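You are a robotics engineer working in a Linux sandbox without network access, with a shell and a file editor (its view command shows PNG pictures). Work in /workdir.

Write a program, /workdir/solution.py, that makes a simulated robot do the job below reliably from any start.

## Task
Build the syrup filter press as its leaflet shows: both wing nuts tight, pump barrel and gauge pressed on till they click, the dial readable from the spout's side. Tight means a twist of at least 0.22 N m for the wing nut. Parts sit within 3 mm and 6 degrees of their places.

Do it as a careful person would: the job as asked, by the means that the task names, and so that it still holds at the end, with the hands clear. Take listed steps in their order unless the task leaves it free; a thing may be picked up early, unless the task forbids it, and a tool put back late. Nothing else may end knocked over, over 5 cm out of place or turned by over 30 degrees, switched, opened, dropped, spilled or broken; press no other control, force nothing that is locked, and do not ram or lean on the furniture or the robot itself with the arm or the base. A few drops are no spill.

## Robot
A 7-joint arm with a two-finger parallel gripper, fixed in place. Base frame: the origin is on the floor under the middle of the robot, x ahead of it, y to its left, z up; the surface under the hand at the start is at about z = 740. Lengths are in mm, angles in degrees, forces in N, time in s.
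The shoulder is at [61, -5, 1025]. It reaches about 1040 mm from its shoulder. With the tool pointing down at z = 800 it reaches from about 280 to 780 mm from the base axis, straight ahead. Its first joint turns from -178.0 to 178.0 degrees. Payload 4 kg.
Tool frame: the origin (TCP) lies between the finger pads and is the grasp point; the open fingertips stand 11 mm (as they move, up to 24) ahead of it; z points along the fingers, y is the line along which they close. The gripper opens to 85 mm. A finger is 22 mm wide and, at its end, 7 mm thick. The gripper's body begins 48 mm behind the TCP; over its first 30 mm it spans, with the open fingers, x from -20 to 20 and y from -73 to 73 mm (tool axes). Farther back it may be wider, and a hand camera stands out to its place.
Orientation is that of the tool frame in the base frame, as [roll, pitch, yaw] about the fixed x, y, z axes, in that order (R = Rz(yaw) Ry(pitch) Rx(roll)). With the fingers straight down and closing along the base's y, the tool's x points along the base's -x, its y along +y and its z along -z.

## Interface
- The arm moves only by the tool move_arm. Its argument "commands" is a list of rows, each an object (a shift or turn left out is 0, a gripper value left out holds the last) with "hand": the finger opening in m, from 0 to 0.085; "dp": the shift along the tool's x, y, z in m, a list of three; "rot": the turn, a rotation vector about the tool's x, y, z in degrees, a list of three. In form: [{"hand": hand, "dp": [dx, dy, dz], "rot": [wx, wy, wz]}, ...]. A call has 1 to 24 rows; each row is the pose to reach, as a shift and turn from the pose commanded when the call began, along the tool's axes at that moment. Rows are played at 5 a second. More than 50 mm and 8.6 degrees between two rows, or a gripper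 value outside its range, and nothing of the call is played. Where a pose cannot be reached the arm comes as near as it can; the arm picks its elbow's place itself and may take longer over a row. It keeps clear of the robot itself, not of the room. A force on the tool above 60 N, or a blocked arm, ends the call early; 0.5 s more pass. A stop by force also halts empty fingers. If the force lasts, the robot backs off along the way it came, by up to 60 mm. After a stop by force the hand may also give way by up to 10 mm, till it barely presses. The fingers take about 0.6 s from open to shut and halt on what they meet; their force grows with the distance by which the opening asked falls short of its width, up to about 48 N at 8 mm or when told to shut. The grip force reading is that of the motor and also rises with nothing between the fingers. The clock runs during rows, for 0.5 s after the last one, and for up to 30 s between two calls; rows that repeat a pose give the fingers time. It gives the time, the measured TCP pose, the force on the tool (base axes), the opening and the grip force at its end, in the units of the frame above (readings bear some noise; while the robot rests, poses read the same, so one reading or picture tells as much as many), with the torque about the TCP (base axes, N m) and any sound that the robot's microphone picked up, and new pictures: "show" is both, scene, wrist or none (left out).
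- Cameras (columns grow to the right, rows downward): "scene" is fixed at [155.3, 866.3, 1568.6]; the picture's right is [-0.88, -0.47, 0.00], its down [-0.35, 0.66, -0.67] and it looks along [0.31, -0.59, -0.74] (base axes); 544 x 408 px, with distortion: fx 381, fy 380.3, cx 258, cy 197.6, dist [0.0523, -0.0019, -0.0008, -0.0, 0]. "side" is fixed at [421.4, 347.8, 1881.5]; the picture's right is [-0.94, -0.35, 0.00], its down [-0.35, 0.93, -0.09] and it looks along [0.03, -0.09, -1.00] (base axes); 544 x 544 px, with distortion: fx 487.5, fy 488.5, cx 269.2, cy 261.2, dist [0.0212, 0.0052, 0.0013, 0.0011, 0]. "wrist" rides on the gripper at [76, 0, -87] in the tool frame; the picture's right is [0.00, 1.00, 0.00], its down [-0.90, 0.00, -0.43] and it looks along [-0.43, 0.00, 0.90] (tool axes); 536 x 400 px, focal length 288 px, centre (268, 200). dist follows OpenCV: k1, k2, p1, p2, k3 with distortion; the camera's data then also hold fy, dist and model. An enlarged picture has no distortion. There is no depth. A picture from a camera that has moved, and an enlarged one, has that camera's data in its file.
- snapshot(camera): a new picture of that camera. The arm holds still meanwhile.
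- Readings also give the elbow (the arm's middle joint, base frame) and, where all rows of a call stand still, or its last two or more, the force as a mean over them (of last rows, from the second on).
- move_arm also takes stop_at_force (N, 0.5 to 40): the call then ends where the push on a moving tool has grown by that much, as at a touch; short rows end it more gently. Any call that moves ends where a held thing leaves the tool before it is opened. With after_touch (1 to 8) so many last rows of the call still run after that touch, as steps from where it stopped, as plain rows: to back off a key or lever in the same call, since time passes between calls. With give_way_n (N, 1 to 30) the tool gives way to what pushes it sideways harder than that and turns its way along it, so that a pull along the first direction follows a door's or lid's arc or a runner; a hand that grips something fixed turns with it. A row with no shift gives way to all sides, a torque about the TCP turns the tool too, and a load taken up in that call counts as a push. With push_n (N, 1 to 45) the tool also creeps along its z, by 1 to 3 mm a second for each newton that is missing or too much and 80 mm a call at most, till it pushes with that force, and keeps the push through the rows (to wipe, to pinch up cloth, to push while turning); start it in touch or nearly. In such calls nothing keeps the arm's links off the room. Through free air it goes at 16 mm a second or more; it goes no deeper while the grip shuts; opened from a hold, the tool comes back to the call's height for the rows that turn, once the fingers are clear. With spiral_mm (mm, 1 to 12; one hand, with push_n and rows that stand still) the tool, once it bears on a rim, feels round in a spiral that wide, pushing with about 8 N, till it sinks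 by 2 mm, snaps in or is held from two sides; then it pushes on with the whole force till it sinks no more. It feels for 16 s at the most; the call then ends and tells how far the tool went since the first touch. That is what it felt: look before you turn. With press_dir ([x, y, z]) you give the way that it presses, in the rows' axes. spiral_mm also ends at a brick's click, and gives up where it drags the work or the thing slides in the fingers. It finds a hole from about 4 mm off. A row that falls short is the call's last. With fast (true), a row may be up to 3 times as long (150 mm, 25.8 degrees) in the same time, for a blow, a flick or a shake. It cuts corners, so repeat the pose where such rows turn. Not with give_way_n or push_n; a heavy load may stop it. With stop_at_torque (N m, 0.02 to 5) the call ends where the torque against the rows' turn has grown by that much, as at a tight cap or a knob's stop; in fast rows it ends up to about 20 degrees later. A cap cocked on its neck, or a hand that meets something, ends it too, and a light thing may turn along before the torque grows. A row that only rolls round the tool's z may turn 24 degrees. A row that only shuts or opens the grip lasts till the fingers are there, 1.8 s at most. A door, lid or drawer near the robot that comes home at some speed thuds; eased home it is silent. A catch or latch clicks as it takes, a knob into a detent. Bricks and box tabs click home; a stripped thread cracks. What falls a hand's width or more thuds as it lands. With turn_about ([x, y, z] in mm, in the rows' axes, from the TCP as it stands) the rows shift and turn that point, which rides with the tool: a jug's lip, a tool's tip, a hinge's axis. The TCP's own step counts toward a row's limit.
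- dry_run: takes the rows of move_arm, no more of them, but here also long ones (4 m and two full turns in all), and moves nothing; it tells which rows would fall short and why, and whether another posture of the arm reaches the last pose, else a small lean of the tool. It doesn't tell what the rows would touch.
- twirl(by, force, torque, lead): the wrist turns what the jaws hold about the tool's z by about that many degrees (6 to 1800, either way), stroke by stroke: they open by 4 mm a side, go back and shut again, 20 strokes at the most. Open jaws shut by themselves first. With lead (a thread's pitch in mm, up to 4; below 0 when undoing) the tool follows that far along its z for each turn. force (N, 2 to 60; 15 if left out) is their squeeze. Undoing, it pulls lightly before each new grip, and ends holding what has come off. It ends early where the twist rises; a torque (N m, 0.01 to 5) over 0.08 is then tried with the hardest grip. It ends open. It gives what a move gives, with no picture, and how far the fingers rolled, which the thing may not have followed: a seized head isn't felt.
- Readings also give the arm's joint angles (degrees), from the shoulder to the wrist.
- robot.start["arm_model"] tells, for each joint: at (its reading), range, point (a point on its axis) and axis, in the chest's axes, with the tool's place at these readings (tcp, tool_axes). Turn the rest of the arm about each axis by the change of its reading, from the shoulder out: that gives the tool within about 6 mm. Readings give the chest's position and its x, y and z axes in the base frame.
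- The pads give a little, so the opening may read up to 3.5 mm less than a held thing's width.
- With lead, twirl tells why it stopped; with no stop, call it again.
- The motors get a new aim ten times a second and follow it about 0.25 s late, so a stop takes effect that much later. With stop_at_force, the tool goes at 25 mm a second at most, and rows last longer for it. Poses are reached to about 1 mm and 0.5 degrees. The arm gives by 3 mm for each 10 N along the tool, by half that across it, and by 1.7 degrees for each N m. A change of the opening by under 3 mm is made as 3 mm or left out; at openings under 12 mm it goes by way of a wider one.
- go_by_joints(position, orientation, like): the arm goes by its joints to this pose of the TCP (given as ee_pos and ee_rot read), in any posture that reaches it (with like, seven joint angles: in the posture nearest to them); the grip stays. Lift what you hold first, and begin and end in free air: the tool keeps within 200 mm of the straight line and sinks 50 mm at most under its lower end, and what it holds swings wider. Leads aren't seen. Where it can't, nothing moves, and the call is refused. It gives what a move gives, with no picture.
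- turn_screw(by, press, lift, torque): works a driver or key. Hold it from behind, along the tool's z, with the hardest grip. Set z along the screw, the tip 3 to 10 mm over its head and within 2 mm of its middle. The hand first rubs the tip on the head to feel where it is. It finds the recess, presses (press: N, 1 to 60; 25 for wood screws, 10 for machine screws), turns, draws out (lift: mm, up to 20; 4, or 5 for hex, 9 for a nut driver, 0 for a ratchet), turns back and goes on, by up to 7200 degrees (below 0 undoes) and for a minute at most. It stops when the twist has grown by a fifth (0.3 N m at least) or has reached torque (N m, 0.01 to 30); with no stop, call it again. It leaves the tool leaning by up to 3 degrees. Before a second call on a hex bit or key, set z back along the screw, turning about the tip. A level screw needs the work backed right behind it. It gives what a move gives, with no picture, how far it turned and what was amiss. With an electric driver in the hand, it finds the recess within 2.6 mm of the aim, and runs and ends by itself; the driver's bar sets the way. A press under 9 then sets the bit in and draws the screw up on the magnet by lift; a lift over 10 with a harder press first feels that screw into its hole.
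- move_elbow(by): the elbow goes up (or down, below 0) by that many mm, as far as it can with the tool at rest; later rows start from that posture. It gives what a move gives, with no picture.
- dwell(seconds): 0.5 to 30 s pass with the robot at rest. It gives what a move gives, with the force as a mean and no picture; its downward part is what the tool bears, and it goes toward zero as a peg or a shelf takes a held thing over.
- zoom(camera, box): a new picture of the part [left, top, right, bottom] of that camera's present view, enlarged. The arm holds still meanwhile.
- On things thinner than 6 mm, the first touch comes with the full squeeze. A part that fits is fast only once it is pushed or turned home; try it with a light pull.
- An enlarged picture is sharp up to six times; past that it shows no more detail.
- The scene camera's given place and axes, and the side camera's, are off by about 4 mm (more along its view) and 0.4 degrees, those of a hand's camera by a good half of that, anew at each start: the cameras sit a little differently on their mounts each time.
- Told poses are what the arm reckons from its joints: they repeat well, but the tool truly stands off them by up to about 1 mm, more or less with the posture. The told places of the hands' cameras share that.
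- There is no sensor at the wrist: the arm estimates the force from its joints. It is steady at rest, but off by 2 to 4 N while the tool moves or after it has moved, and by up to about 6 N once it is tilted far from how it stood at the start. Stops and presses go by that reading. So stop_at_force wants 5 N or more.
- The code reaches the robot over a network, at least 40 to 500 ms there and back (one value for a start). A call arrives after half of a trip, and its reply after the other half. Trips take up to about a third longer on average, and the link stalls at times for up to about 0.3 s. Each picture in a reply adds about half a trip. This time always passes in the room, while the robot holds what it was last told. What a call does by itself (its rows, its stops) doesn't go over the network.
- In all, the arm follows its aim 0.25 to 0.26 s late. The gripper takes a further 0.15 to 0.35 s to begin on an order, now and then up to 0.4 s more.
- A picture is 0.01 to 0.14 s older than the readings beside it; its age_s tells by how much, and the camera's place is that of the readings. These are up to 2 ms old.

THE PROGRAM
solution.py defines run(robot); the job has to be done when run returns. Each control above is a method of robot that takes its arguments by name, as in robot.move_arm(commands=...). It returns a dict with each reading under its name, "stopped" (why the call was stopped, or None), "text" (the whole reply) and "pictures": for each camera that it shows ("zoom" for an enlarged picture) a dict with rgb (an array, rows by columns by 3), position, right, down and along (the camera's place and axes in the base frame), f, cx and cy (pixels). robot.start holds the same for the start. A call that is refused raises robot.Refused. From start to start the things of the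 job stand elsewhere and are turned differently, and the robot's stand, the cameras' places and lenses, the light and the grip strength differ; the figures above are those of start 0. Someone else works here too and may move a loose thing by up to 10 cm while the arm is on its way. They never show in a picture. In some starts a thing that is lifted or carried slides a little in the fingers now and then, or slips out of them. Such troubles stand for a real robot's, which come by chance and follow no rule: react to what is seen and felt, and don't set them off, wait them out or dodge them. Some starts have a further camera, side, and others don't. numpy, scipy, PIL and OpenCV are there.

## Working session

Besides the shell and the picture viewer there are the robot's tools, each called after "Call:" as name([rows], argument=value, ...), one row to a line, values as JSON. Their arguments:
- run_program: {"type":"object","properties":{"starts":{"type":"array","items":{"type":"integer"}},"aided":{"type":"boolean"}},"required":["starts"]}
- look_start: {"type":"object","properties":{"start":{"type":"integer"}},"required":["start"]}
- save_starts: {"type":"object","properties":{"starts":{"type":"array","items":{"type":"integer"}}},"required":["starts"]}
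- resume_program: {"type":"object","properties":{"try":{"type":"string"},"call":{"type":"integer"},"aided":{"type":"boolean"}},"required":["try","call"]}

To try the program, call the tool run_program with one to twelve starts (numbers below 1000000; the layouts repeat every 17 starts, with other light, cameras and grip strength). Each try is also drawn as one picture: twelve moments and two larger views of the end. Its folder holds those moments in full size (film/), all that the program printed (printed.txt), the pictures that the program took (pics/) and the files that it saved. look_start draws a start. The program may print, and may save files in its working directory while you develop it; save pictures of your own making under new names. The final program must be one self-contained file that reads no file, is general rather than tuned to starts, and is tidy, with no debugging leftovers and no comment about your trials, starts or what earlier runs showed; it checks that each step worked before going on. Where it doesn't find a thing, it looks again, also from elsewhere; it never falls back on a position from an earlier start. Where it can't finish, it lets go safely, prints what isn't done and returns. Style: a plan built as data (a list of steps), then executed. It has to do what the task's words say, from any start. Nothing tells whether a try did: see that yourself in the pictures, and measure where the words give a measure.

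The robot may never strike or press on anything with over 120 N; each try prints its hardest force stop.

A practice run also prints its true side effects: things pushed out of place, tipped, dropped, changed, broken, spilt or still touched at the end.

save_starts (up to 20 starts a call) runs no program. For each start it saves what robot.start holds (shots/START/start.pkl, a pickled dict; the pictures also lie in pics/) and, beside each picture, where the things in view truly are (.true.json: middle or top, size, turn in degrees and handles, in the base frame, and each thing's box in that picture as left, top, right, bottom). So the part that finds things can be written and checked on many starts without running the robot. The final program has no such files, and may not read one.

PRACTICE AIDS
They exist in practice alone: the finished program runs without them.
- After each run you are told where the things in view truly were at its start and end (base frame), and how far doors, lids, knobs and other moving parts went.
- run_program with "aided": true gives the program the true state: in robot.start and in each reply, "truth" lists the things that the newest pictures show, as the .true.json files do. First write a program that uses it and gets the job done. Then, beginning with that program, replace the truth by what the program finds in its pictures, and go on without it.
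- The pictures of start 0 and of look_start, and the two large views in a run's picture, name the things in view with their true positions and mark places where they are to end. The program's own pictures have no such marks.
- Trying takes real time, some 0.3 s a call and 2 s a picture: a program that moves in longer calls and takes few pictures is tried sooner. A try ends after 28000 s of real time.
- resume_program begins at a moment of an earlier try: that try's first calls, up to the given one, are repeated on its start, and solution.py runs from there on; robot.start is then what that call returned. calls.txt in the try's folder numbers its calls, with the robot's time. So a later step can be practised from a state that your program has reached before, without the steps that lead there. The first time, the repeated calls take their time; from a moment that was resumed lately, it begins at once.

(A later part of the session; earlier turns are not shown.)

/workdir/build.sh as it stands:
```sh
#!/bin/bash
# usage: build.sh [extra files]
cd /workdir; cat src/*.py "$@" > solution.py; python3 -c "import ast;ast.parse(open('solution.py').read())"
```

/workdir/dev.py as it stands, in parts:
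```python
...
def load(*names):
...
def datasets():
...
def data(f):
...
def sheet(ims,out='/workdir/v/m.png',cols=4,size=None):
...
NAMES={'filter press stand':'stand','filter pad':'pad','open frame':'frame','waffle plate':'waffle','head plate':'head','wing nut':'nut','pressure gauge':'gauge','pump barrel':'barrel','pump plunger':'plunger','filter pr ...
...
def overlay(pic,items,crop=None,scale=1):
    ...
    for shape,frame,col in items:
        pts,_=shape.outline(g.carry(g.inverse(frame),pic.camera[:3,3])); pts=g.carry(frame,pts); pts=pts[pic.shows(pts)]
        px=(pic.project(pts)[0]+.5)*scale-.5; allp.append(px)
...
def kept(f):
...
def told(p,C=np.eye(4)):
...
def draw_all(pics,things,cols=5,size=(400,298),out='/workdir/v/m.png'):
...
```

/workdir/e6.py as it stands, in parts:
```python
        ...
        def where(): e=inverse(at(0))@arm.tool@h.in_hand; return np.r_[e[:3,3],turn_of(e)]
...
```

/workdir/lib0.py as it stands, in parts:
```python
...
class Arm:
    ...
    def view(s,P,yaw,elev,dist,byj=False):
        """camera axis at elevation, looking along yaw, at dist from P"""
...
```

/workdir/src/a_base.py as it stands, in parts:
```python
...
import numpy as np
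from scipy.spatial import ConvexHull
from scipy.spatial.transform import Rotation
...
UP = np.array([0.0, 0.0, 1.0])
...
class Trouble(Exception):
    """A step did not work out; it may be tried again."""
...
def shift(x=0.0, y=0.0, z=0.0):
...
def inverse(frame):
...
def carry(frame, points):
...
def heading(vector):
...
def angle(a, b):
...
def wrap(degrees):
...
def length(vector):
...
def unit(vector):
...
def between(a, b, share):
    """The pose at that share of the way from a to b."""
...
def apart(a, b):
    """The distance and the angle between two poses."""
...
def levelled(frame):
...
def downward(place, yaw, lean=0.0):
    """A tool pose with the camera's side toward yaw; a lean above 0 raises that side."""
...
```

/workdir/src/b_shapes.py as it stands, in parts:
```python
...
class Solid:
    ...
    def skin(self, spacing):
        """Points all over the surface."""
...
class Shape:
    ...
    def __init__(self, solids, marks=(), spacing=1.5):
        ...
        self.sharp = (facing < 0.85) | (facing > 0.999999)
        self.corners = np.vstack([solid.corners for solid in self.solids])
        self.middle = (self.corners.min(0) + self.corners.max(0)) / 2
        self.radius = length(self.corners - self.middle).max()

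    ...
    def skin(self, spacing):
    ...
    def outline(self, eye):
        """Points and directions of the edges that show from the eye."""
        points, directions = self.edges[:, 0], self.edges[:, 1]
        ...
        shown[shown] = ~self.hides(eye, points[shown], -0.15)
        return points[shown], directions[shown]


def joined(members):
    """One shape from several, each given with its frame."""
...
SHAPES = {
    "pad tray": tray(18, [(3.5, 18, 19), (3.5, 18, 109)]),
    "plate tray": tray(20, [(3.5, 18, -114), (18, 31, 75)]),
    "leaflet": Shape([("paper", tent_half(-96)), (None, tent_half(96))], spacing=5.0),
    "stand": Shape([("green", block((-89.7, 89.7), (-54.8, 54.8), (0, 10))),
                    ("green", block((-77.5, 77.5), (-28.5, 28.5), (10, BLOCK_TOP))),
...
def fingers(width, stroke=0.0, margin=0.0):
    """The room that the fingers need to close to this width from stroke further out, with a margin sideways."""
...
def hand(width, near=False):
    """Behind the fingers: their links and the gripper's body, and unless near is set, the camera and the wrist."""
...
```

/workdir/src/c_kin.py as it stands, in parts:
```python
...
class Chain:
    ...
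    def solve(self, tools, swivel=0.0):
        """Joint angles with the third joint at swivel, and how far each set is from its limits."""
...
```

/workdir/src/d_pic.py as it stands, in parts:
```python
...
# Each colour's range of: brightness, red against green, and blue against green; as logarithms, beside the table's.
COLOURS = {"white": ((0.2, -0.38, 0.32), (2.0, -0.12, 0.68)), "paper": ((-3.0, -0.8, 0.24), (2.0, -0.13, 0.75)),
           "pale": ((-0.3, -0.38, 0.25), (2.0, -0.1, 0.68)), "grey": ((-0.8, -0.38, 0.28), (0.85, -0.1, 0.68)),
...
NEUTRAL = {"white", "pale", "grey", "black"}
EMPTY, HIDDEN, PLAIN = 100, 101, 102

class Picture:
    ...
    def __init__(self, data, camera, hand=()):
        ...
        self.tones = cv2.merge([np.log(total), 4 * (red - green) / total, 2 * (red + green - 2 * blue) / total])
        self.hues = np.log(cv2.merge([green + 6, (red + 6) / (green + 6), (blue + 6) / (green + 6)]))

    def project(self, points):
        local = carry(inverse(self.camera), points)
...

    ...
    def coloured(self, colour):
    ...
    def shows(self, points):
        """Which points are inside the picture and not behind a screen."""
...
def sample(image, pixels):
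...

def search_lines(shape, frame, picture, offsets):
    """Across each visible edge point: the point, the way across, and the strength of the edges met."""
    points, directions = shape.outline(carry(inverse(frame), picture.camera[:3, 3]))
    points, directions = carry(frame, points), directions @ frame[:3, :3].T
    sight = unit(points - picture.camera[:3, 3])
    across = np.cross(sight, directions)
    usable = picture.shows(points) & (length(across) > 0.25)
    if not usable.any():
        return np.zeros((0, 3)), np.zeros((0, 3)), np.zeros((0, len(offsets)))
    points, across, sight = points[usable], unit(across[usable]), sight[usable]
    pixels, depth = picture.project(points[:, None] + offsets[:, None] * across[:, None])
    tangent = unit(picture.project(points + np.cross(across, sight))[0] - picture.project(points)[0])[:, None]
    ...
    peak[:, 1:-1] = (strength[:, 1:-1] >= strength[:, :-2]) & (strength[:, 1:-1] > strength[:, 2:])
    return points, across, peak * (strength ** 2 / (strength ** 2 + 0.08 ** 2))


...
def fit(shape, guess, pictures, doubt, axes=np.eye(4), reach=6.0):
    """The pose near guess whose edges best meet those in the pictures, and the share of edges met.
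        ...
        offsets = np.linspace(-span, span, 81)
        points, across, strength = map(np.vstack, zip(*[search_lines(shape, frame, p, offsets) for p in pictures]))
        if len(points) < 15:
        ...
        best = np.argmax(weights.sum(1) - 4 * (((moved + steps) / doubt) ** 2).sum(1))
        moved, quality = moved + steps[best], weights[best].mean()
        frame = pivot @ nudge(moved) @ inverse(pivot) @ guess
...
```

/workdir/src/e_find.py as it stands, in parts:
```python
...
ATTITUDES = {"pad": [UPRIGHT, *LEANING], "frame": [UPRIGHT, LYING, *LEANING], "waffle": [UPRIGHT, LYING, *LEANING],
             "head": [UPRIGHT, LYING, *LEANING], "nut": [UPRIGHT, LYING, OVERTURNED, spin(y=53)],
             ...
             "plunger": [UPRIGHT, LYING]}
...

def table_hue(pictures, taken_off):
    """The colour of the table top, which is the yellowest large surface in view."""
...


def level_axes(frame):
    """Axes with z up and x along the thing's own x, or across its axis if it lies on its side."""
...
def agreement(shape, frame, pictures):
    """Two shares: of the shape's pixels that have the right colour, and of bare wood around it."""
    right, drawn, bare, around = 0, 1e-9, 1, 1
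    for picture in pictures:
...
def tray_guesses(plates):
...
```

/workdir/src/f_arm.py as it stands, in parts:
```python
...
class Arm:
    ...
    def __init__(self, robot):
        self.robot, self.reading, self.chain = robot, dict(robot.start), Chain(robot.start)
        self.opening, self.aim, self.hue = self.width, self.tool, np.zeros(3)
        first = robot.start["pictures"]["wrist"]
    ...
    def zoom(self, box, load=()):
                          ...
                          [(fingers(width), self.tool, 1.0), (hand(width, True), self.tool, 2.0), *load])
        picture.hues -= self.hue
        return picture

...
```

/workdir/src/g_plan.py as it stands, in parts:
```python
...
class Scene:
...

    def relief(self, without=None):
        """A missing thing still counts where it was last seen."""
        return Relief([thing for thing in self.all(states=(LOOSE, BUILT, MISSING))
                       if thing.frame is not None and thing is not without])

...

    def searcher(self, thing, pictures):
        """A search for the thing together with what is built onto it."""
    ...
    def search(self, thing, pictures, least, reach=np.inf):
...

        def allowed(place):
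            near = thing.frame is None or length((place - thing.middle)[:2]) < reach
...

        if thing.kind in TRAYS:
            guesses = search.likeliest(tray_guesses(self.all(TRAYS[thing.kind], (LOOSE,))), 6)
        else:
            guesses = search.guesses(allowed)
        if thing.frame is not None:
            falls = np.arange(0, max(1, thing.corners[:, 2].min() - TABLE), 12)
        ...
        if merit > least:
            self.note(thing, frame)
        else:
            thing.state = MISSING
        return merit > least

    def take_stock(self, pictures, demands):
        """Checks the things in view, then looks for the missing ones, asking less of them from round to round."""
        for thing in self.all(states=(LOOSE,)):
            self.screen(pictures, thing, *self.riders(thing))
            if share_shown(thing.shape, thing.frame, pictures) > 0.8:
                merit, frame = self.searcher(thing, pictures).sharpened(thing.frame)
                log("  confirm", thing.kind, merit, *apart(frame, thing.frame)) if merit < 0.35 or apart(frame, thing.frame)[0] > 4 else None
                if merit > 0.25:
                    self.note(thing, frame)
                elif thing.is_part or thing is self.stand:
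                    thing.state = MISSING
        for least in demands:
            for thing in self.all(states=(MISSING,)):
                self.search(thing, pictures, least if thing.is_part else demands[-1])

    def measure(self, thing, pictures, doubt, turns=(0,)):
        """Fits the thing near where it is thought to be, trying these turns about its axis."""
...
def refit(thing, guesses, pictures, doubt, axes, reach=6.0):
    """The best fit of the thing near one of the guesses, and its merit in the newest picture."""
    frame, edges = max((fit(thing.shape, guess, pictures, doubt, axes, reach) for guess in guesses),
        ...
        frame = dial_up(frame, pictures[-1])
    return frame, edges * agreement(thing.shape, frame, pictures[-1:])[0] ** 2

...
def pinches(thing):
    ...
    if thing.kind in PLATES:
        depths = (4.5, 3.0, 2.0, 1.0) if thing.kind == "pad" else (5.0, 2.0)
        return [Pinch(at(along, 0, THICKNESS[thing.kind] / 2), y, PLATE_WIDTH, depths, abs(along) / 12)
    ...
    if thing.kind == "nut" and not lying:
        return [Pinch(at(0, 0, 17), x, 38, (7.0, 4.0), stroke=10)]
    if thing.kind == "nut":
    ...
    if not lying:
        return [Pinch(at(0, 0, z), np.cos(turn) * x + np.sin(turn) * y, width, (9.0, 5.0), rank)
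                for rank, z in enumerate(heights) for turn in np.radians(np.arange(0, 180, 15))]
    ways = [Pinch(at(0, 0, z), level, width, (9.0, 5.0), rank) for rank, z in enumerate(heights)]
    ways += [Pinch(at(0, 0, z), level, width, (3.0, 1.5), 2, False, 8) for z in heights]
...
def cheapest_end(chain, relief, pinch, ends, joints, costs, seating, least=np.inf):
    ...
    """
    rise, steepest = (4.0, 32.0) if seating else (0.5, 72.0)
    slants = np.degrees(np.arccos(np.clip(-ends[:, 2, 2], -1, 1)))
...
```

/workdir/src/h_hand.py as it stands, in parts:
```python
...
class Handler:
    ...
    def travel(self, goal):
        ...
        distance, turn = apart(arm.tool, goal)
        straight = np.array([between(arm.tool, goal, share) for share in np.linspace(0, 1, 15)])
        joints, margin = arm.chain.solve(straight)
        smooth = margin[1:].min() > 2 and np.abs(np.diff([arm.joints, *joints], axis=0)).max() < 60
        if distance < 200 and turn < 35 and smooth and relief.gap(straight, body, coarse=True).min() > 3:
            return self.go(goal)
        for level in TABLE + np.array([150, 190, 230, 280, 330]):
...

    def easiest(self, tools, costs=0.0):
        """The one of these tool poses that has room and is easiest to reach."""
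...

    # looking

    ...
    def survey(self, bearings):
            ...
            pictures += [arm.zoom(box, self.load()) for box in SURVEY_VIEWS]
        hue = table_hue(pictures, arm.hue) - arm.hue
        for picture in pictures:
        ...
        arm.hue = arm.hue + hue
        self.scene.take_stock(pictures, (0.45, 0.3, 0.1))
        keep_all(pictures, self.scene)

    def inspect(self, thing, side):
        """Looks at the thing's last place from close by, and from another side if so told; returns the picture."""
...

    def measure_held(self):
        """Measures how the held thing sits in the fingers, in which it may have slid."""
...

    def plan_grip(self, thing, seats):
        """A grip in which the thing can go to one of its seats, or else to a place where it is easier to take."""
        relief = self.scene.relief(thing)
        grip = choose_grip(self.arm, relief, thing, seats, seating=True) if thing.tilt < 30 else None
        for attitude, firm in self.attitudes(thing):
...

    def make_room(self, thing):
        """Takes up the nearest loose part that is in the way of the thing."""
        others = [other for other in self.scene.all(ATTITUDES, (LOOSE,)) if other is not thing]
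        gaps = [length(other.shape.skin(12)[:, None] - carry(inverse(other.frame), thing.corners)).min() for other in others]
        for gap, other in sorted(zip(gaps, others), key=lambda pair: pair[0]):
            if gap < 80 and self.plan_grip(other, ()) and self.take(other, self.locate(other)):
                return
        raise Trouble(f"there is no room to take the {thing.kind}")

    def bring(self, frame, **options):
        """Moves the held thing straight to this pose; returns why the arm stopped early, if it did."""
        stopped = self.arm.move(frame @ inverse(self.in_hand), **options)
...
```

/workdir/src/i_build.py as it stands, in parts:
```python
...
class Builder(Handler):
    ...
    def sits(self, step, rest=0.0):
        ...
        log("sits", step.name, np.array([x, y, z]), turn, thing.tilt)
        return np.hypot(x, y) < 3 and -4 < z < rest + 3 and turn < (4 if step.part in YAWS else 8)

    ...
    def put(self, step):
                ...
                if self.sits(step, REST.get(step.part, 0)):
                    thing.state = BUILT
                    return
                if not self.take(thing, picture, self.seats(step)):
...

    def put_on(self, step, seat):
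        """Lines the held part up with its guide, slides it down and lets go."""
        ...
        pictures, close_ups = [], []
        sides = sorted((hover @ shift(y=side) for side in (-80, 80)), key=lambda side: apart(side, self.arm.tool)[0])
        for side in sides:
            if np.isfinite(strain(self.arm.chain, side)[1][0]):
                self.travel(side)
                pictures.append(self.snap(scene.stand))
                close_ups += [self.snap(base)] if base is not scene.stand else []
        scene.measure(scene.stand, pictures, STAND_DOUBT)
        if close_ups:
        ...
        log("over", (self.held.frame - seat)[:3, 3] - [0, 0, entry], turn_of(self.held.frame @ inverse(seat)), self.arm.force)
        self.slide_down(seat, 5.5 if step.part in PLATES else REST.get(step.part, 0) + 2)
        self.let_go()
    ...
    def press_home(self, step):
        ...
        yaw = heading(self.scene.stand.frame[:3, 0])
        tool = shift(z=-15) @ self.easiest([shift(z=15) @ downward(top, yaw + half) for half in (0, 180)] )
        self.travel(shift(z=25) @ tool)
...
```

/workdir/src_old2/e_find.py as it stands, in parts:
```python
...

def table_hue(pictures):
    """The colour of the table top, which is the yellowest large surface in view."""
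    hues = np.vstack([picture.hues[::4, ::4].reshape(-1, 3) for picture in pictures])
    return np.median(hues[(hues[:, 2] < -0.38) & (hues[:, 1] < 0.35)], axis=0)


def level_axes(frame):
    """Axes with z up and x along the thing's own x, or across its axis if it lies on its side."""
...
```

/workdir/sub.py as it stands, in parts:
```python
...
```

View /workdir/v/m.png

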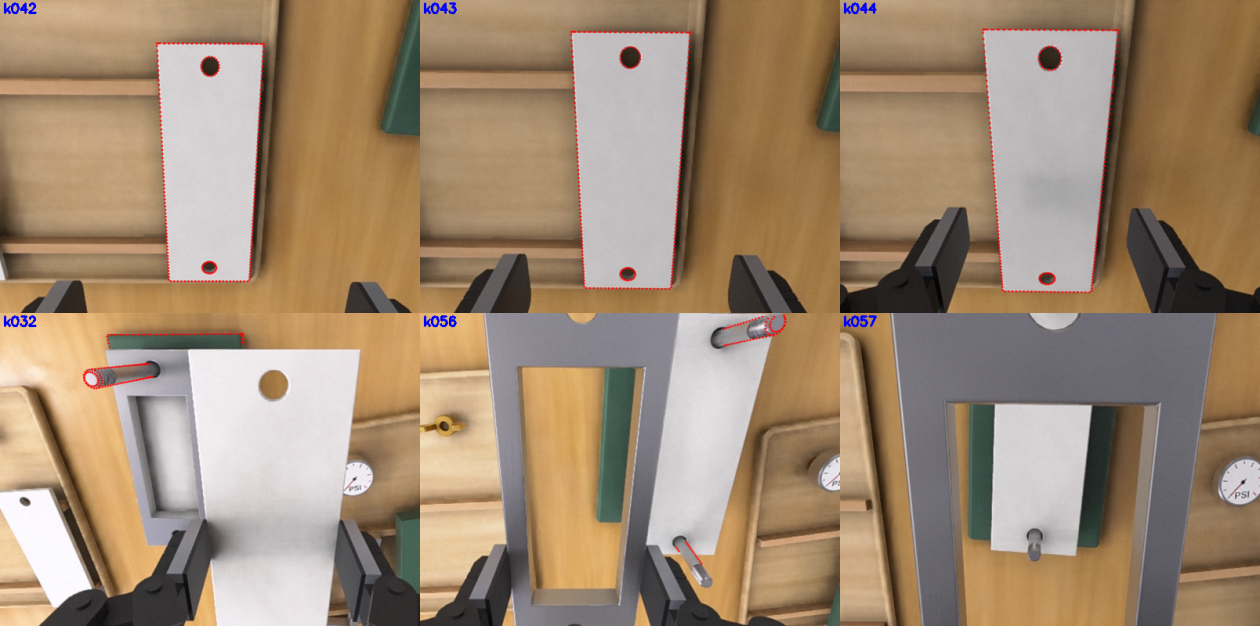

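```bash
cd /workdir && sed -n '/second pad/,$p' runs/014_start1/log.txt | cut -c1-170 | head -50;  grep -n "TROUBLE" runs/014_start1/log.txt | head -3
```

```text
  220 ===== second pad
  226 search pad 0.94 [378.1 421.3 758.4] 0.55 k20
  226 sits second pad [-55.6 234.2 -49.1] 21.60 0.55
  226 grip pad 58.00 True slant 0.52 [0.0 0.0 17.5]
  229 measure pad 0.91 [0.1 0.1 -0.1] [-0.3 0.1 -0.0] k21
  229 grip pad 58.00 True slant 0.21 [0.0 0.0 17.5]
  231 measure pad 0.67 [-0.2 -0.3 -0.4] [-0.1 0.2 0.0] k22
  236 at grip None [-0.2 -0.1 -0.1] [-0.2 0.1 1.9]
  238 gripped 58.10 31.40 [-0.7 0.2 1.3]
  240 held pad 0.64 [0.1 -0.3 0.2] [-0.1 0.0 -0.5] k23
  248 measure stand 0.69 [-0.0 -0.5 -0.3] [-0.0 -0.0 0.1] k24
  250    STOP move_arm stopped in row 4: the held thing left the tool; the commanded pose is now the measured one
  250 TROUBLE the arm was stopped: stopped in row 4: the held thing left the tool; the commanded pose is now the measured one
  258   confirm nut 0.30 4.11 2.51
  258 search pad 0.92 [435.1 185.7 818.2] 5.35
  258 search pad 0.81 [434.6 186.1 811.5] 2.73 k25
  263   confirm pad 0.66 8.53 5.84
  263   confirm nut 0.26 3.52 5.56
  263 search pad 0.65 [439.2 185.4 813.3] 1.68 k26
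  263 sits second pad [5.4 -1.2 6.2] 1.68 1.68
  263 grip pad 58.00 True slant 0.79 [-0.4 0.0 17.4]
  267 measure pad 0.79 [-5.3 0.5 -5.8] [-0.5 -1.5 0.2] k27
  267 grip pad 58.00 True slant 0.82 [0.0 -0.0 20.0]
  269 measure pad 0.91 [0.1 0.2 -0.3] [-0.0 -0.0 -0.0] k28
  274 at grip None [0.6 0.1 -0.2] [-0.3 1.8 1.5]
  275 gripped 58.10 25.60 [-0.2 1.6 1.5]
  277 held pad 0.84 [-0.4 0.1 0.3] [0.8 -0.0 -0.1] k29
  284 measure stand 0.76 [-0.5 0.5 -0.4] [0.0 0.1 -0.1] k30
  286 held pad 0.82 [0.0 0.1 -0.2] [-0.1 -0.1 -0.0] k31
  290 over [-0.1 0.4 2.9] [-0.0 -0.0 -0.0] [0.6 0.8 0.8]
  294 slide TOUCH [0.0 0.3 47.0] [0.4 -0.4 0.2]
  298 slide None [0.7 0.4 -0.1] [-2.8 -0.7 7.0]
  304   confirm nut 0.31 2.05 4.96
  304 search pad 0.89 [434.5 187.2 809.7] 1.66 k32
  304 sits second pad [1.1 0.1 3.0] 1.68 1.66
  304 grip pad 58.00 True slant 0.60 [0.4 0.0 18.9]
  306 measure pad 0.86 [0.0 0.3 -1.1] [-0.3 0.9 0.1] k33
  306 grip pad 58.00 True slant 0.02 [0.2 0.0 19.0]
  308 measure pad 0.90 [0.1 -0.0 -1.0] [0.1 0.4 0.1] k34
  314 at grip None [0.5 0.2 0.7] [-0.8 1.2 2.1]
  315 gripped 58.10 25.70 [-0.5 0.6 1.6]
  317 held pad 0.67 [-0.3 0.1 1.0] [0.4 -0.4 -0.0] k35
  323    STOP move_arm stopped in row 6: the held thing left the tool; the commanded pose is now the measured one
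  323 TROUBLE the arm was stopped: stopped in row 6: the held thing left the tool; the commanded pose is now the measured one
  331   confirm frame 0.77 6.05 1.67
  331   confirm nut 0.14 3.01 7.71
  331 search pad 0.77 [393.7 100.4 749.7] 3.21
  331 search nut 0.14 [503.4 323.3 755.9] 37.11
  331 search nut 0.14 [503.4 323.3 755.9] 37.11
  331 search pad 0.63 [393.3 100.6 746.3] 5.51 k36
29:   82 TROUBLE there is no room to take the pad
40:  110 TROUBLE the fingers missed the pad
90:  250 TROUBLE the arm was stopped: stopped in row 4: the held thing left the tool; the commanded pose is now the measured one
```

```bash
cd /workdir && sed -n '23,42p' runs/014_start1/log.txt | cut -c1-170; tail -22 runs/014_start1/log.txt | cut -c1-120 | head -12; python3 kv.py 014_start1 2 3 4 36 37 38 s420
```

```text
   46 ===== first pad
   82   confirm nut 0.16 2.67 5.95
   82 search nut 0.24 [500.7 326.1 758.0] 53.06
   82 search nut 0.24 [500.7 326.1 758.0] 53.06
   82 search pad 0.67 [375.0 330.8 750.5] 11.52 k2
   82 sits first pad [-58.4 143.6 -39.3] 24.39 11.52
   82 TROUBLE there is no room to take the pad
   91 search nut 0.25 [499.5 325.9 758.1] 53.34
   91 search nut 0.25 [499.5 325.9 758.1] 53.34
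   91 search pad 0.56 [378.6 332.7 761.2] 14.46 k3
   91 sits first pad [-54.8 145.6 -28.6] 25.96 14.46
   91 grip pad 58.00 True slant 14.46 [-0.0 -0.0 17.5]
  101 measure pad 0.49 [-0.6 -0.0 -0.2] [0.4 -0.4 0.1] k4
  101 grip pad 58.00 True slant 14.02 [-0.1 0.0 17.5]
  103 measure pad 0.53 [0.1 0.1 -0.5] [0.3 0.2 -0.0] k5
  108 at grip None [-0.0 0.3 0.0] [-0.8 1.2 1.9]
  109 gripped 49.30 0.10 [-0.7 1.0 1.8]
  110 TROUBLE the fingers missed the pad
  122   confirm pad 0.89 4.65 12.65
  122 search nut 0.54 [500.8 321.2 754.5] 43.71
  371 held gauge 0.02 [-0.1 -0.5 -0.3] [-0.5 -0.2 0.4] k42
  376 down TOUCH [-0.3 -0.1 -0.4] [-0.1 0.1 2.1] slant 0.20
  382 search nut 0.00 [272.8 148.2 770.3] 179.72
  382 search nut 0.00 [272.8 148.2 770.3] 179.72
  382 search pad 0.47 [393.2 100.1 747.3] 8.92 k43
  382 sits second pad [-40.5 -86.4 -59.2] 12.31 8.92
  382 TROUBLE there is no room to take the pad
  391 search nut 0.00 [271.2 150.3 771.7] 179.68
  391 search nut 0.00 [271.2 150.3 771.7] 179.68
  391 search pad 0.53 [393.1 100.2 747.1] 8.76 k44
  391 sits second pad [-40.5 -86.2 -59.5] 12.16 8.76
  391 TROUBLE there is no room to take the pad
```

View /workdir/v/m.png

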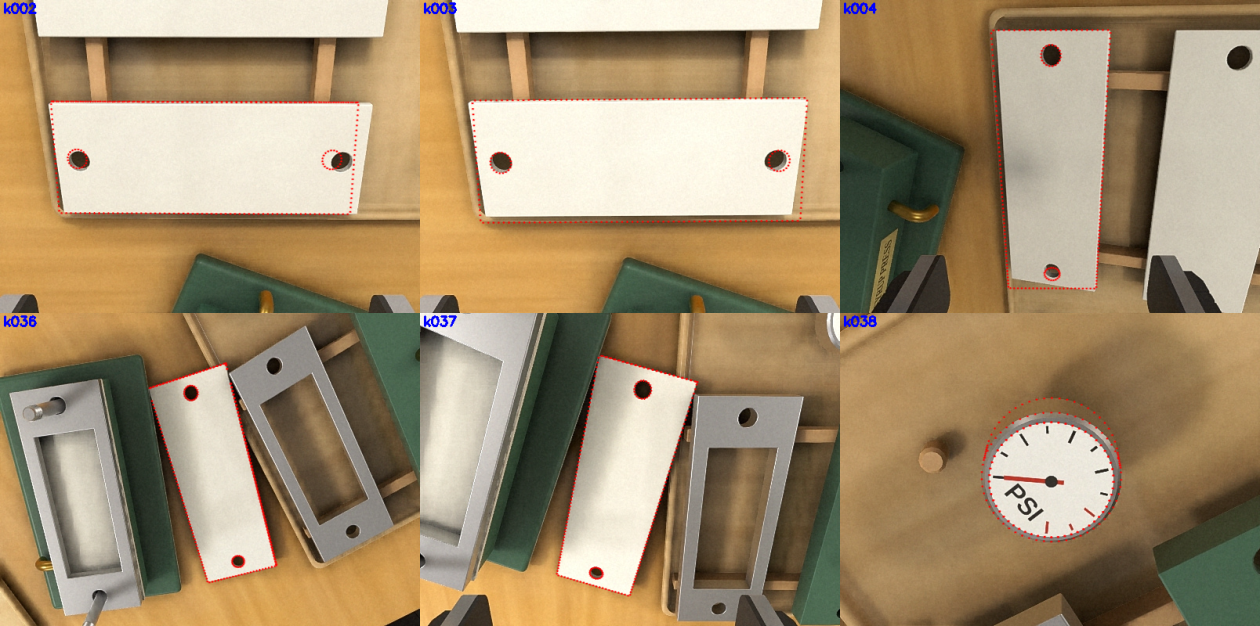

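```bash
cd /workdir && python3 - <<'EOF'
from sub import *
# exposure
sub('''    def project(self, points):''','''    def balance(self, table):
        """Refers the hues to the table's colour, and to the brightness that wood has in this picture."""
        self.hues[..., 1:] -= table
        wood = np.abs(self.hues[..., 1]) + np.abs(self.hues[..., 2] - 0.05) < 0.2
        self.hues[..., 0] -= np.percentile(self.hues[wood, 0], 60) if wood.mean() > 0.03 else USUAL_BRIGHTNESS
        self.foreign = cv2.dilate(np.float32(~self.coloured("bare")), np.ones((7, 7)))

    def project(self, points):''')
sub('''EMPTY, HIDDEN, PLAIN = 100, 101, 102''','''USUAL_BRIGHTNESS = 4.9
EMPTY, HIDDEN, PLAIN = 100, 101, 102''')
sub('''        self.hues = np.log(cv2.merge([green + 6, (red + 6) / (green + 6), (blue + 6) / (green + 6)]))
''','''        self.hues = np.log(cv2.merge([green + 6, (red + 6) / (green + 6), (blue + 6) / (green + 6)]))
        self.foreign = np.ones_like(red)  # 1 at or next to anything that is not wood
''')
cut('def table_hue(','def level_axes','''def table_hue(pictures):
    """The colour of the table top, which is the yellowest large surface in view."""
    hues = np.vstack([picture.hues[::4, ::4, 1:].reshape(-1, 2) for picture in pictures])
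    return np.median(hues[(hues[:, 1] < -0.38) & (hues[:, 0] < 0.35)], axis=0)


''')
sub('self.width, self.tool, np.zeros(3)','self.width, self.tool, None')
sub('''        picture.hues -= self.hue
''','''        if self.hue is not None:
            picture.balance(self.hue)
''')
cut('''        hue = table_hue(pictures, arm.hue)''','''        self.scene.take_stock''','''        if arm.hue is None:
            arm.hue = table_hue(pictures)
            for picture in pictures:
                picture.balance(arm.hue)
''')
sub('"white": ((0.2, -0.38, 0.32)','"white": ((0.12, -0.38, 0.32)')
sub('''    return points, across, peak * (strength ** 2 / (strength ** 2 + 0.08 ** 2))''','''    plausible = 0.25 + 0.75 * sample(picture.foreign, pixels) if shape.unlike_wood else 1
    return points, across, peak * plausible * strength ** 2 / (strength ** 2 + 0.08 ** 2)''')
sub('''        self.corners = np.vstack([solid.corners for solid in self.solids])
''','''        self.corners = np.vstack([solid.corners for solid in self.solids])
        self.unlike_wood = any(solid.colour not in (None, "wood", "brass") for solid in self.solids)
''')
EOF
sed -i 's/; p.hues-=d\[.hue.\]/; p.balance(d["hue"][-2:])/' dev.py
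cat > t_find.py <<'EOF'
from dev import *
load('a_base','b_shapes','c_kin','d_pic','e_find','g_plan')
D=datasets(); cal=pickle.load(open('cal.pkl','rb'))
NM=dict(NAMES); NM.update({'press plate tray':'plate tray','filter pad tray':'pad tray'})
MER={}
def log(*a):
    if a[0]=='search' and len(a)>3: MER[tuple(a[3].round(2))]=a[2]
def keep(*a): pass
def mk(p,st):
    q=told(p,cal.get(st,np.eye(4))); q.hand=[(fingers(85),p['tool'],1.0),(hand(85,True),p['tool'],2.0)]; q.screens=list(q.hand); return q
def survey(st):
    d=data(D[st]); pics=[mk(p,st) for p in d['pics'] if p['tag']=='survey']
    hue=table_hue(pics)
    for p in pics: p.balance(hue)
    return d,pics,hue
if __name__=='__main__':
  for st in map(int,sys.argv[1:]):
    d,pics,hue=survey(st); out='%d %s'%(st,hue); T0=time.time()
    sc=Scene(); sc.take_stock(pics,(.45,.3,.1))
    for t in sc.things:
        k=t.kind
        if t.state==MISSING: out+='\n  %s NONE'%k; continue
        F=t.frame; m=MER[tuple(F[:3,3].round(2))]
        tr=[u for u in d['truth'] if NM[u['name']]==k]
        if not tr: continue
        u=min(tr,key=lambda u:length(u['centre']-t.middle))
        e=t.middle-u['centre']; ye=wrap(heading(F[:3,0])-u['yaw']); ye=ye if k in('stand','head','pad tray','plate tray','leaflet','barrel') and u['tilt']+(k!='barrel')*90>60 else 0 if k in('gauge','plunger','barrel') else wrap(2*ye)/2
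        bad=length(e[:2])>6 or abs(e[2])>6 or abs(ye)>6 or abs(t.tilt-u['tilt'])>6 or m<.25
        if bad or len(sys.argv)==2: out+='\n  %-10s m%.2f d%s yaw %.0f tilt %.0f/%d'%(k,m,(t.middle-u['centre']).round(1),wrap(heading(F[:3,0])-u['yaw']),t.tilt,u['tilt'])
    if len(sys.argv)==2: draw_all(pics[0::2]+pics[1::2],sc.all())
    print(out,'total %.0f'%(time.time()-T0))
EOF
cat > t_k.py <<'EOF'
# full search on kept pictures: t_k.py run n [n..]   (joint with a+b)
from dev import *
load('a_base','b_shapes','c_kin','d_pic','e_find','g_plan')
run=sorted(glob.glob('runs/*'+sys.argv[1]))[-1]; ims=[]
for n in sys.argv[2:]:
    K=[kept('%s/k%03d.pkl'%(run,int(i))) for i in n.split('+')]; d=K[-1][1]; P=[k[0] for k in K]; k=d['kind']; mid=carry(d['frame'],SHAPES[k].middle)
    S=Search(k,SHAPES[k],P); t0=time.time(); R=[(S.sharpened(F),F) for F in S.guesses(lambda p:length((p-mid)[:2])<80)+[d['frame']]]
    print(n,k,'%.1fs'%(time.time()-t0))
    for (m,F),G0 in R: print('   %.2f'%m,F[:3,3],'%.1f'%angle(F[:3,2],UP),' from',G0[:3,3],'%.0f'%angle(G0[:3,2],UP))
    ims+=[overlay(p,[(SHAPES[k],max(R,key=lambda r:r[0][0])[0][1],(255,0,0))]) for p in P]
sheet(ims,cols=3,size=(420,313))
EOF
export OMP_NUM_THREADS=1; python3 t_k.py 014_start1 2 3 26 36 43; python3 t_c.py 014_start0 5 15 23 44
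```

```text
2 pad 0.6s
   0.71 [378.09 333.09 757.95] 0.6  from [378.54 329.34 748.  ] 0
   0.40 [375.93 334.07 762.48] 38.0  from [379.95 336.39 766.64] 40
   0.28 [387.71 337.91 783.78] 30.4  from [388.48 342.11 786.75] 30
   0.66 [374.49 330.73 750.34] 11.8  from [374.96 330.78 750.5 ] 12
3 pad 0.6s
   0.70 [377.74 332.98 757.97] 0.5  from [376.98 329.2  748.  ] 0
   0.65 [376.71 330.43 750.91] 26.1  from [379.03 334.96 766.64] 40
   0.27 [386.76 337.91 784.63] 30.2  from [387.85 342.02 786.75] 30
   0.70 [377.73 332.96 757.92] 0.4  from [378.59 332.74 761.21] 14
26 pad 0.1s
   0.61 [441.98 184.33 813.44] 2.4  from [439.22 185.4  813.29] 2
36 pad 0.6s
   0.63 [393.31 100.6  746.08] 5.1  from [392.08  95.29 748.  ] 0
   0.37 [393.12  99.06 773.01] 18.9  from [392.43  95.68 766.64] 40
   0.20 [402.32  95.07 784.26] 28.2  from [400.04  89.73 786.75] 30
   0.63 [393.32 100.58 746.3 ] 5.4  from [393.32 100.58 746.32] 6
43 pad 0.6s
   0.71 [393.19 100.13 747.33] 8.8  from [393.45  98.64 748.  ] 0
   0.36 [392.81 102.9  760.16] 34.1  from [391.55 103.07 766.64] 40
   0.19 [395.25 103.86 788.16] 25.8  from [395.68 101.21 786.75] 30
   0.71 [393.19 100.12 747.32] 9.0  from [393.19 100.13 747.31] 9
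5 pad  white n43722 ok0.98 [ 0.28 -0.25  0.45] [ 0.55 -0.23  0.47] table [-0.04  0.01 -0.01] [0.98 1.  ]
15 frame  grey n17781 ok1.00 [-0.2  -0.26  0.51] [-0.09 -0.24  0.53] table [-0.03 -0.01  0.01] [1. 1.]
23 pad  white n47330 ok0.98 [ 0.39 -0.25  0.46] [ 0.5  -0.24  0.47] table [-0.04  0.01 -0.01] [1. 1.]
44 pad  white n46192 ok1.00 [ 0.43 -0.25  0.46] [ 0.52 -0.24  0.47] table [-0.02  0.02 -0.03] [1. 1.]
[ 5.07  0.26 -0.46] 158.917184901991
```

```bash
cd /workdir && python3 - <<'EOF'
from sub import *
sub('''        """Points and directions of the edges that show from the eye."""''','''        """Points and directions of the edges that show from the eye, and how plainly: creases less than outlines."""''')
sub('''        return points[shown], directions[shown]''','''        crease = (faces.min(1) > 0) & (np.abs(faces[:, 0] - faces[:, 1]) > 1e-6)
        return points[shown], directions[shown], np.where(crease, 0.4, 1.0)[shown]''')
cut('def search_lines(','    pixels, depth = picture.project(points[:, None]','''def search_lines(shape, frame, picture, offsets):
    """Across each visible edge point: the point, the way across, the strength of the edges met, and the most to expect."""
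    points, directions, plainness = shape.outline(carry(inverse(frame), picture.camera[:3, 3]))
    points, directions = carry(frame, points), directions @ frame[:3, :3].T
    sight = unit(points - picture.camera[:3, 3])
    across = np.cross(sight, directions)
    usable = picture.shows(points) & (length(across) > 0.25)
    if not usable.any():
        return np.zeros((0, 3)), np.zeros((0, 3)), np.zeros((0, len(offsets))), np.zeros((0, 1))
    points, across, sight, plainness = points[usable], unit(across[usable]), sight[usable], plainness[usable, None]
''')
sub('return points, across, peak * plausible * strength ** 2 / (strength ** 2 + 0.08 ** 2)','return points, across, peak * plausible * plainness * strength ** 2 / (strength ** 2 + 0.08 ** 2), plainness')
sub('''        points, across, strength = map(np.vstack, zip(*[search_lines(shape, frame, p, offsets) for p in pictures]))''','''        found = [search_lines(shape, frame, picture, offsets) for picture in pictures]
        points, across, strength, expected = map(np.vstack, zip(*found))''')
sub('weights[best].mean()','weights[best].sum() / expected.sum()')
cut('''    def take_stock(self''','''    def measure(self''','''    def take_stock(self, pictures, demands, reach=np.inf):
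        """Checks by their colours that the things in view are still there, then looks for the missing ones.

        From round to round, less merit is demanded of them.
        """
        for thing in self.all((*ATTITUDES, "stand"), (LOOSE,)):
            shape = self.whole(thing, pictures)
            if share_shown(shape, thing.frame, pictures) > 0.8 and agreement(shape, thing.frame, pictures)[0] < 0.6:
                log("  gone", thing.kind, agreement(shape, thing.frame, pictures)[0], thing.middle)
                thing.state = MISSING
        for least in demands:
            for thing in self.all(states=(MISSING,)):
                self.search(thing, pictures, least if thing.is_part else demands[-1], reach)

''')
cut('''    def searcher(self''','''        def allowed(place)''','''    def whole(self, thing, pictures):
        """The shape of the thing with all that is built onto it; the pictures are made ready to look for that."""
        members = [thing, *self.riders(thing)]
        self.screen(pictures, *members)
        if len(members) == 1:
            return thing.shape
        return joined([(member.shape, levelled(inverse(thing.frame) @ member.frame)) for member in members])

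    def search(self, thing, pictures, least, reach=np.inf):
        """Looks for the thing within reach of its last place; returns whether it was found with that much merit."""
        search = Search(thing.kind, self.whole(thing, pictures), pictures)
        cover = Relief(self.all(("leaflet",))).coarse

''')
EOF
sed -i 's/pts,_=shape.outline/pts,_,_=shape.outline/' dev.py
export OMP_NUM_THREADS=1; python3 t_k.py 014_start1 2 3 36; python3 -c "
from dev import *; print(list(datasets()))"; (python3 t_find.py 0 2 4 6 8 10 12 > v/f1.txt 2>&1 &) ; python3 t_find.py 1 3 5 7 9 11 > v/f2.txt 2>&1; sleep 45; cat v/f1.txt v/f2.txt
```

```text
2 pad 0.7s
   0.81 [378.08 333.09 757.95] 0.6  from [378.54 329.34 748.  ] 0
   0.45 [379.2  335.08 763.5 ] 42.8  from [379.95 336.39 766.64] 40
   0.26 [387.94 337.94 783.39] 28.2  from [388.48 342.11 786.75] 30
   0.62 [374.91 330.75 750.42] 11.5  from [374.96 330.78 750.5 ] 12
3 pad 0.7s
   0.80 [377.74 332.97 757.96] 0.5  from [376.98 329.2  748.  ] 0
   0.45 [379.8  334.48 761.99] 41.6  from [379.03 334.96 766.64] 40
   0.25 [387.29 337.81 783.47] 27.6  from [387.85 342.02 786.75] 30
   0.80 [377.75 332.98 757.97] 0.5  from [378.59 332.74 761.21] 14
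36 pad 0.7s
   0.63 [393.27 100.6  746.25] 6.5  from [392.08  95.29 748.  ] 0
   0.39 [393.25  99.81 771.65] 23.0  from [392.43  95.68 766.64] 40
   0.24 [402.01  95.34 785.55] 28.6  from [400.04  89.73 786.75] 30
   0.63 [393.28 100.57 746.48] 7.0  from [393.32 100.58 746.32] 6
[0, 1, 3, 5, 6, 7, 8, 9, 10, 11, 13, 14, 15]
0 [ 0.26 -0.46]
  nut        m0.36 d[ 2.3 -2.3  4.5] yaw 175 tilt 55/0 total 59
Traceback (most recent call last):
  File "/workdir/t_find.py", line 18, in <module>
    d,pics,hue=survey(st); out='%d %s'%(st,hue); T0=time.time()
               ~~~~~~^^^^
  File "/workdir/t_find.py", line 12, in survey
    d=data(D[st]); pics=[mk(p,st) for p in d['pics'] if p['tag']=='survey']
           ~^^^^
KeyError: 2
1 [ 0.29 -0.56]
  gauge      m0.52 d[ 1.8 -1.4  6.3] yaw 109 tilt 2/0
  plate tray m0.18 d[-0.1 -0.8  5.6] yaw -0 tilt 0/0 total 53
3 [ 0.22 -0.45]
  leaflet    m0.14 d[ 3.2 -1.3 -0.5] yaw -0 tilt 0/0
  nut        m0.75 d[-1.6 -2.7  7.7] yaw 0 tilt 93/90 total 46
5 [ 0.24 -0.48]
  waffle     m0.68 d[-1.7 -1.7 -6.3] yaw -0 tilt 2/0
  plunger    m0.52 d[-2.1 -2.9  7.8] yaw 23 tilt 2/0
  nut        m0.47 d[1.4 0.9 0.7] yaw -178 tilt 8/0
  pad tray   m0.25 d[ 2.6 -1.9 -0.4] yaw 0 tilt 0/0 total 54
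7 [ 0.26 -0.47]
  waffle     m0.50 d[ -6.4   0.1 -10.6] yaw -180 tilt 8/0
  frame      m0.56 d[-2.8 -1.5 -4.9] yaw -0 tilt 2/10
  gauge      m0.62 d[-3.2 -3.2  2.1] yaw 172 tilt 10/0
  nut        m0.46 d[-2.4 -8.3  8.2] yaw -61 tilt 50/92
  pad tray   m0.22 d[ 2.4 -2.9  0.1] yaw -0 tilt 0/0 total 53
9 [ 0.25 -0.49]
  waffle     m0.62 d[-5.6  3.2 -0. ] yaw -0 tilt 46/0
  plunger    m0.78 d[-1.7  1.  -6.7] yaw 161 tilt 1/0
  pad tray   m0.24 d[-2.  -1.5 -0.2] yaw 0 tilt 0/0
  plate tray m0.28 d[-2.1  0.1  6. ] yaw -0 tilt 0/0 total 52
11 [ 0.27 -0.5 ]
  head       m0.19 d[-1.5 -2.2  2.7] yaw -0 tilt 0/0
  frame      m0.14 d[-0.7 -2.3  0.5] yaw -180 tilt 2/0 total 64
```

```bash
cd /workdir && python3 - <<'EOF'
from sub import *
sub('''        if thing.kind in TRAYS:
            guesses = search.likeliest(tray_guesses(self.all(TRAYS[thing.kind], (LOOSE,))), 6)
        else:
            guesses = search.guesses(allowed)
''','''        if thing.kind not in TRAYS:
            guesses = search.guesses(allowed)
        else:
            guesses = search.likeliest(tray_guesses(self.all(TRAYS[thing.kind], (LOOSE,))), 6 * (thing.frame is None))
''')
sub('''            self.note(thing, frame)
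        else:
            thing.state = MISSING
        return merit > least
''','''            self.note(thing, frame)
        return merit > least

    def neighbours(self, thing, gap):
        """The loose things that come within that gap of the thing, the nearest first."""
        others = [other for other in self.all(states=(LOOSE,)) if other is not thing]
        points = carry(thing.frame, thing.shape.skin(12))
        gaps = [KDTree(carry(other.frame, other.shape.skin(12))).query(points)[0].min() for other in others]
        return [others[number] for number in np.argsort(gaps) if gaps[number] < gap]

    def measure_around(self, thing, pictures):
        """Measures anew whatever stands close enough to the thing to be in the fingers' way."""
        for other in self.neighbours(thing, 45):
            self.screen(pictures, other)
            if other.kind in TRAYS:
                frame, edges = fit(other.shape, other.frame, pictures, [2, 2, 0.3, 0.1, 0.1, 0.7])
                log("  tray", edges, (frame - other.frame)[:3, 3])
                other.frame = frame if edges > 0.25 else other.frame
            elif other.is_part and share_shown(other.shape, other.frame, pictures) > 0.6:
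                self.search(other, pictures, 0.3, reach=30)
''')
sub('from scipy.spatial import ConvexHull','from scipy.spatial import ConvexHull, KDTree')
cut('    def inspect(self','    def measure_held','''    def inspect(self, thing, elsewhere):
        """Looks for the thing at its last place from two points close by; returns a picture if it is there.

        With a load in the hand, the two points lie far enough apart to see past that.
        """
        scene, arm = self.scene, self.arm
        distance = 100 + thing.shape.radius / 2 + (80 if thing.state == MISSING or self.held else 0)
        spread = 190 if self.held else 40
        yaws, leans, extras = np.reshape(np.meshgrid(np.arange(0, 360, 30), (0, 20, -20), (0, 60)), (3, -1))
        views = [downward(thing.middle, yaw, lean) @ shift(z=-distance - extra) for yaw, lean, extra in zip(yaws, leans, extras)]
        alike = np.array([apart(view, arm.tool)[1] < 80 for view in views])
        if not self.held:
            arm.opening = 85
        wides, close_ups = [], []
        for view in self.easiest(views, slant_cost(leans) + extras / 20 + 4 * elsewhere * alike, (-spread, spread)):
            self.travel(view)
            wides.append(arm.zoom([0, 0, *arm.view.size], self.load()))
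            if not close_ups or thing.state == MISSING:
                scene.take_stock(wides, (0.4, 0.25), reach=250)
            close_ups.append(self.snap(thing, 12))
        found = scene.search(thing, close_ups, 0.25, reach=40 + thing.shape.radius)
        keep(close_ups[0], thing.shape, thing.frame)
        keep(close_ups[1], thing.shape, thing.frame)
        if not found:
            thing.state = MISSING
        elif length(thing.middle - carry(views[0], (0, 0, distance))) < 50 or not thing.is_part:
            scene.measure_around(thing, wides)
            return close_ups[-1]
        return None

    def locate(self, thing):
        """Finds the thing, wherever it is by now; returns a picture of it from close by."""
        for bearings in (*SURVEYS[::-1], None):
            for count in range(3 if thing.frame is not None else 0):
                picture = self.inspect(thing, count > 0 and thing.state == MISSING)
                if picture:
                    return picture
            if bearings:
                self.survey(bearings)
        raise Trouble(f"the {thing.kind} was not found")

''')
cut('    def easiest(self','    # looking','''    def easiest(self, tools, costs, sides):
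        """Of the tool poses, the one that is easiest to reach when shifted by these sides; returns it so shifted."""
        arm, relief, body = self.arm, self.scene.relief(), self.body()
        for side in sides:
            shifted = np.array(tools) @ shift(y=side)
            costs = costs + strain(arm.chain, shifted, arm.joints)[1] / len(sides)
            costs[relief.gap(shifted, body, coarse=True) < 8] = np.inf
        if np.isinf(costs.min()):
            raise Trouble("the arm cannot get there")
        return sorted((tools[costs.argmin()] @ shift(y=side) for side in sides), key=lambda tool: apart(tool, arm.tool)[0])

''')
sub('''tool = shift(z=-15) @ self.easiest([shift(z=15) @ downward(top, yaw + half) for half in (0, 180)] )''','''tool = shift(z=-15) @ self.easiest([shift(z=15) @ downward(top, yaw + half) for half in (0, 180)], 0.0, (0,))[0]''')
cut('    def make_room(self','    def bring(self','''    def make_room(self, thing):
        """Takes up a loose part that keeps the fingers from the thing."""
        others = [other for other in self.scene.neighbours(thing, 80) if other.is_part]
        for absent in (*([other] for other in others), others):
            if self.plan_grip(thing, (), absent):
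                for other in absent:
                    if self.plan_grip(other, ()) and self.take(other, self.locate(other)):
                        return
        raise Trouble(f"there is no room to take the {thing.kind}")

''')
sub('def plan_grip(self, thing, seats):','def plan_grip(self, thing, seats, absent=()):')
sub('''        relief = self.scene.relief(thing)
        grip = choose''','''        relief = self.scene.relief(thing, *absent)
        grip = choose''')
sub('def relief(self, without=None):','def relief(self, *without):')
sub('and thing is not without])','and thing not in without])')
sub('depths = (4.5, 3.0, 2.0, 1.0) if thing.kind == "pad" else (5.0, 2.0)','depths = (9.5, 7.0, 4.5, 3.0, 2.0, 1.0) if thing.kind == "pad" else (12.0, 9.0, 5.0, 2.0)')
sub('(4.0, 32.0) if seating','(9.0, 32.0) if seating')
sub('x, 38, (7.0, 4.0), stroke=10)','x, 38, (11.0, 7.0, 4.0), stroke=10)')
sub('np.sin(turn) * y, width, (9.0, 5.0), rank)','np.sin(turn) * y, width, (14.0, 9.0, 5.0), rank)')
sub('ways = [Pinch(at(0, 0, z), level, width, (9.0, 5.0), rank)','ways = [Pinch(at(0, 0, z), level, width, (12.0, 9.0, 5.0), rank)')
sub('5.5 if step.part in PLATES','10 if step.part in PLATES')
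sub('''        sides = sorted((hover @ shift(y=side) for side in (-80, 80)), key=lambda side: apart(side, self.arm.tool)[0])
        for side in sides:
            if np.isfinite(strain(self.arm.chain, side)[1][0]):
                self.travel(side)
                pictures.append(self.snap(scene.stand))
                close_ups += [self.snap(base)] if base is not scene.stand else []
''','''        for side in self.either_side(hover, (135, 110, 85) if step.part in PLATES else (70, 40)):
            self.travel(side)
            pictures.append(self.snap(scene.stand))
            close_ups += [self.snap(base)] if base is not scene.stand else []
''')
sub('''    def put_on(self''','''    def either_side(self, tool, offsets):
        """The tool pose shifted each way by the first of the offsets that is within reach; the nearer side first."""
        sides = []
        for way in (-1, 1):
            options = np.array([tool @ shift(y=way * offset) for offset in offsets])
            sides += list(options[np.isfinite(strain(self.arm.chain, options)[1])][:1])
        return sorted(sides or [tool], key=lambda side: apart(side, self.arm.tool)[0])

    def put_on(self''')
sub('''return np.hypot(x, y) < 3 and -4 < z < rest + 3 and turn < (4 if step.part in YAWS else 8)''','''return np.hypot(x, y) < 3 and -4 < z < rest + 4 and turn < (4.5 if step.part in YAWS else 8)''')
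sub('''                    thing.state = BUILT
''','''                    thing.frame, thing.state = levelled(thing.frame), BUILT
''')
sub('''edges * agreement(thing.shape, frame, pictures[-1:])[0] ** 2''','''edges * agreement(thing.shape, frame, pictures)[0] ** 2''')
sub('and its merit in the newest picture','and its merit')
sub('right, drawn, bare, around = 0, 1e-9, 1, 1','right, drawn, bare, around = 30, 60, 1, 1')
sub('distance < 200 and turn < 35','distance < 400 and turn < 35')
sub('np.linspace(0, 1, 15)])','np.linspace(0, 1, 25)])')
EOF
grep -n "smooth" src/*.py; ./build.sh x_dev.py
cat > lg.sh <<'EOF'
#!/bin/bash
# lg.sh RUN : short digest of each start's log
for d in runs/$1_*; do echo "## $d $(tail -1 $d/log.txt | cut -c1-6)s $(head -c 150 $d/printed.txt | tr '\n' ' ')"; awk '/=====/{s=$3" "$4} /TROUBLE|HEARD|spiral/{print substr($0,1,130) " @" s}' $d/log.txt | head -${2:-12}; done
EOF
chmod +x lg.sh
```

```text
src/h_hand.py:50:        smooth = margin[1:].min() > 2 and np.abs(np.diff([arm.joints, *joints], axis=0)).max() < 60
src/h_hand.py:51:        if distance < 400 and turn < 35 and smooth and relief.gap(straight, body, coarse=True).min() > 3:
```

```bash
cd /workdir && python3 - <<'EOF'
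from sub import *
cut('''        straight = np.array([between(arm.tool''','''            return self.go(goal)''','''        shares = np.linspace(0, 1, 25)
        straight = np.array([between(arm.tool, goal, share) for share in shares])
        joints, margin = arm.chain.solve(straight)
        smooth = margin[1:].min() > 2 and np.abs(np.diff([arm.joints, *joints], axis=0)).max() < 60
        clearance = np.minimum(3 + 0.4 * distance * np.minimum(shares, 1 - shares), 20)
        if distance < 400 and turn < 35 and smooth and np.all(relief.gap(straight, body, coarse=True) > clearance):
''')
EOF
./build.sh x_dev.py
```

```text
(no output)
```

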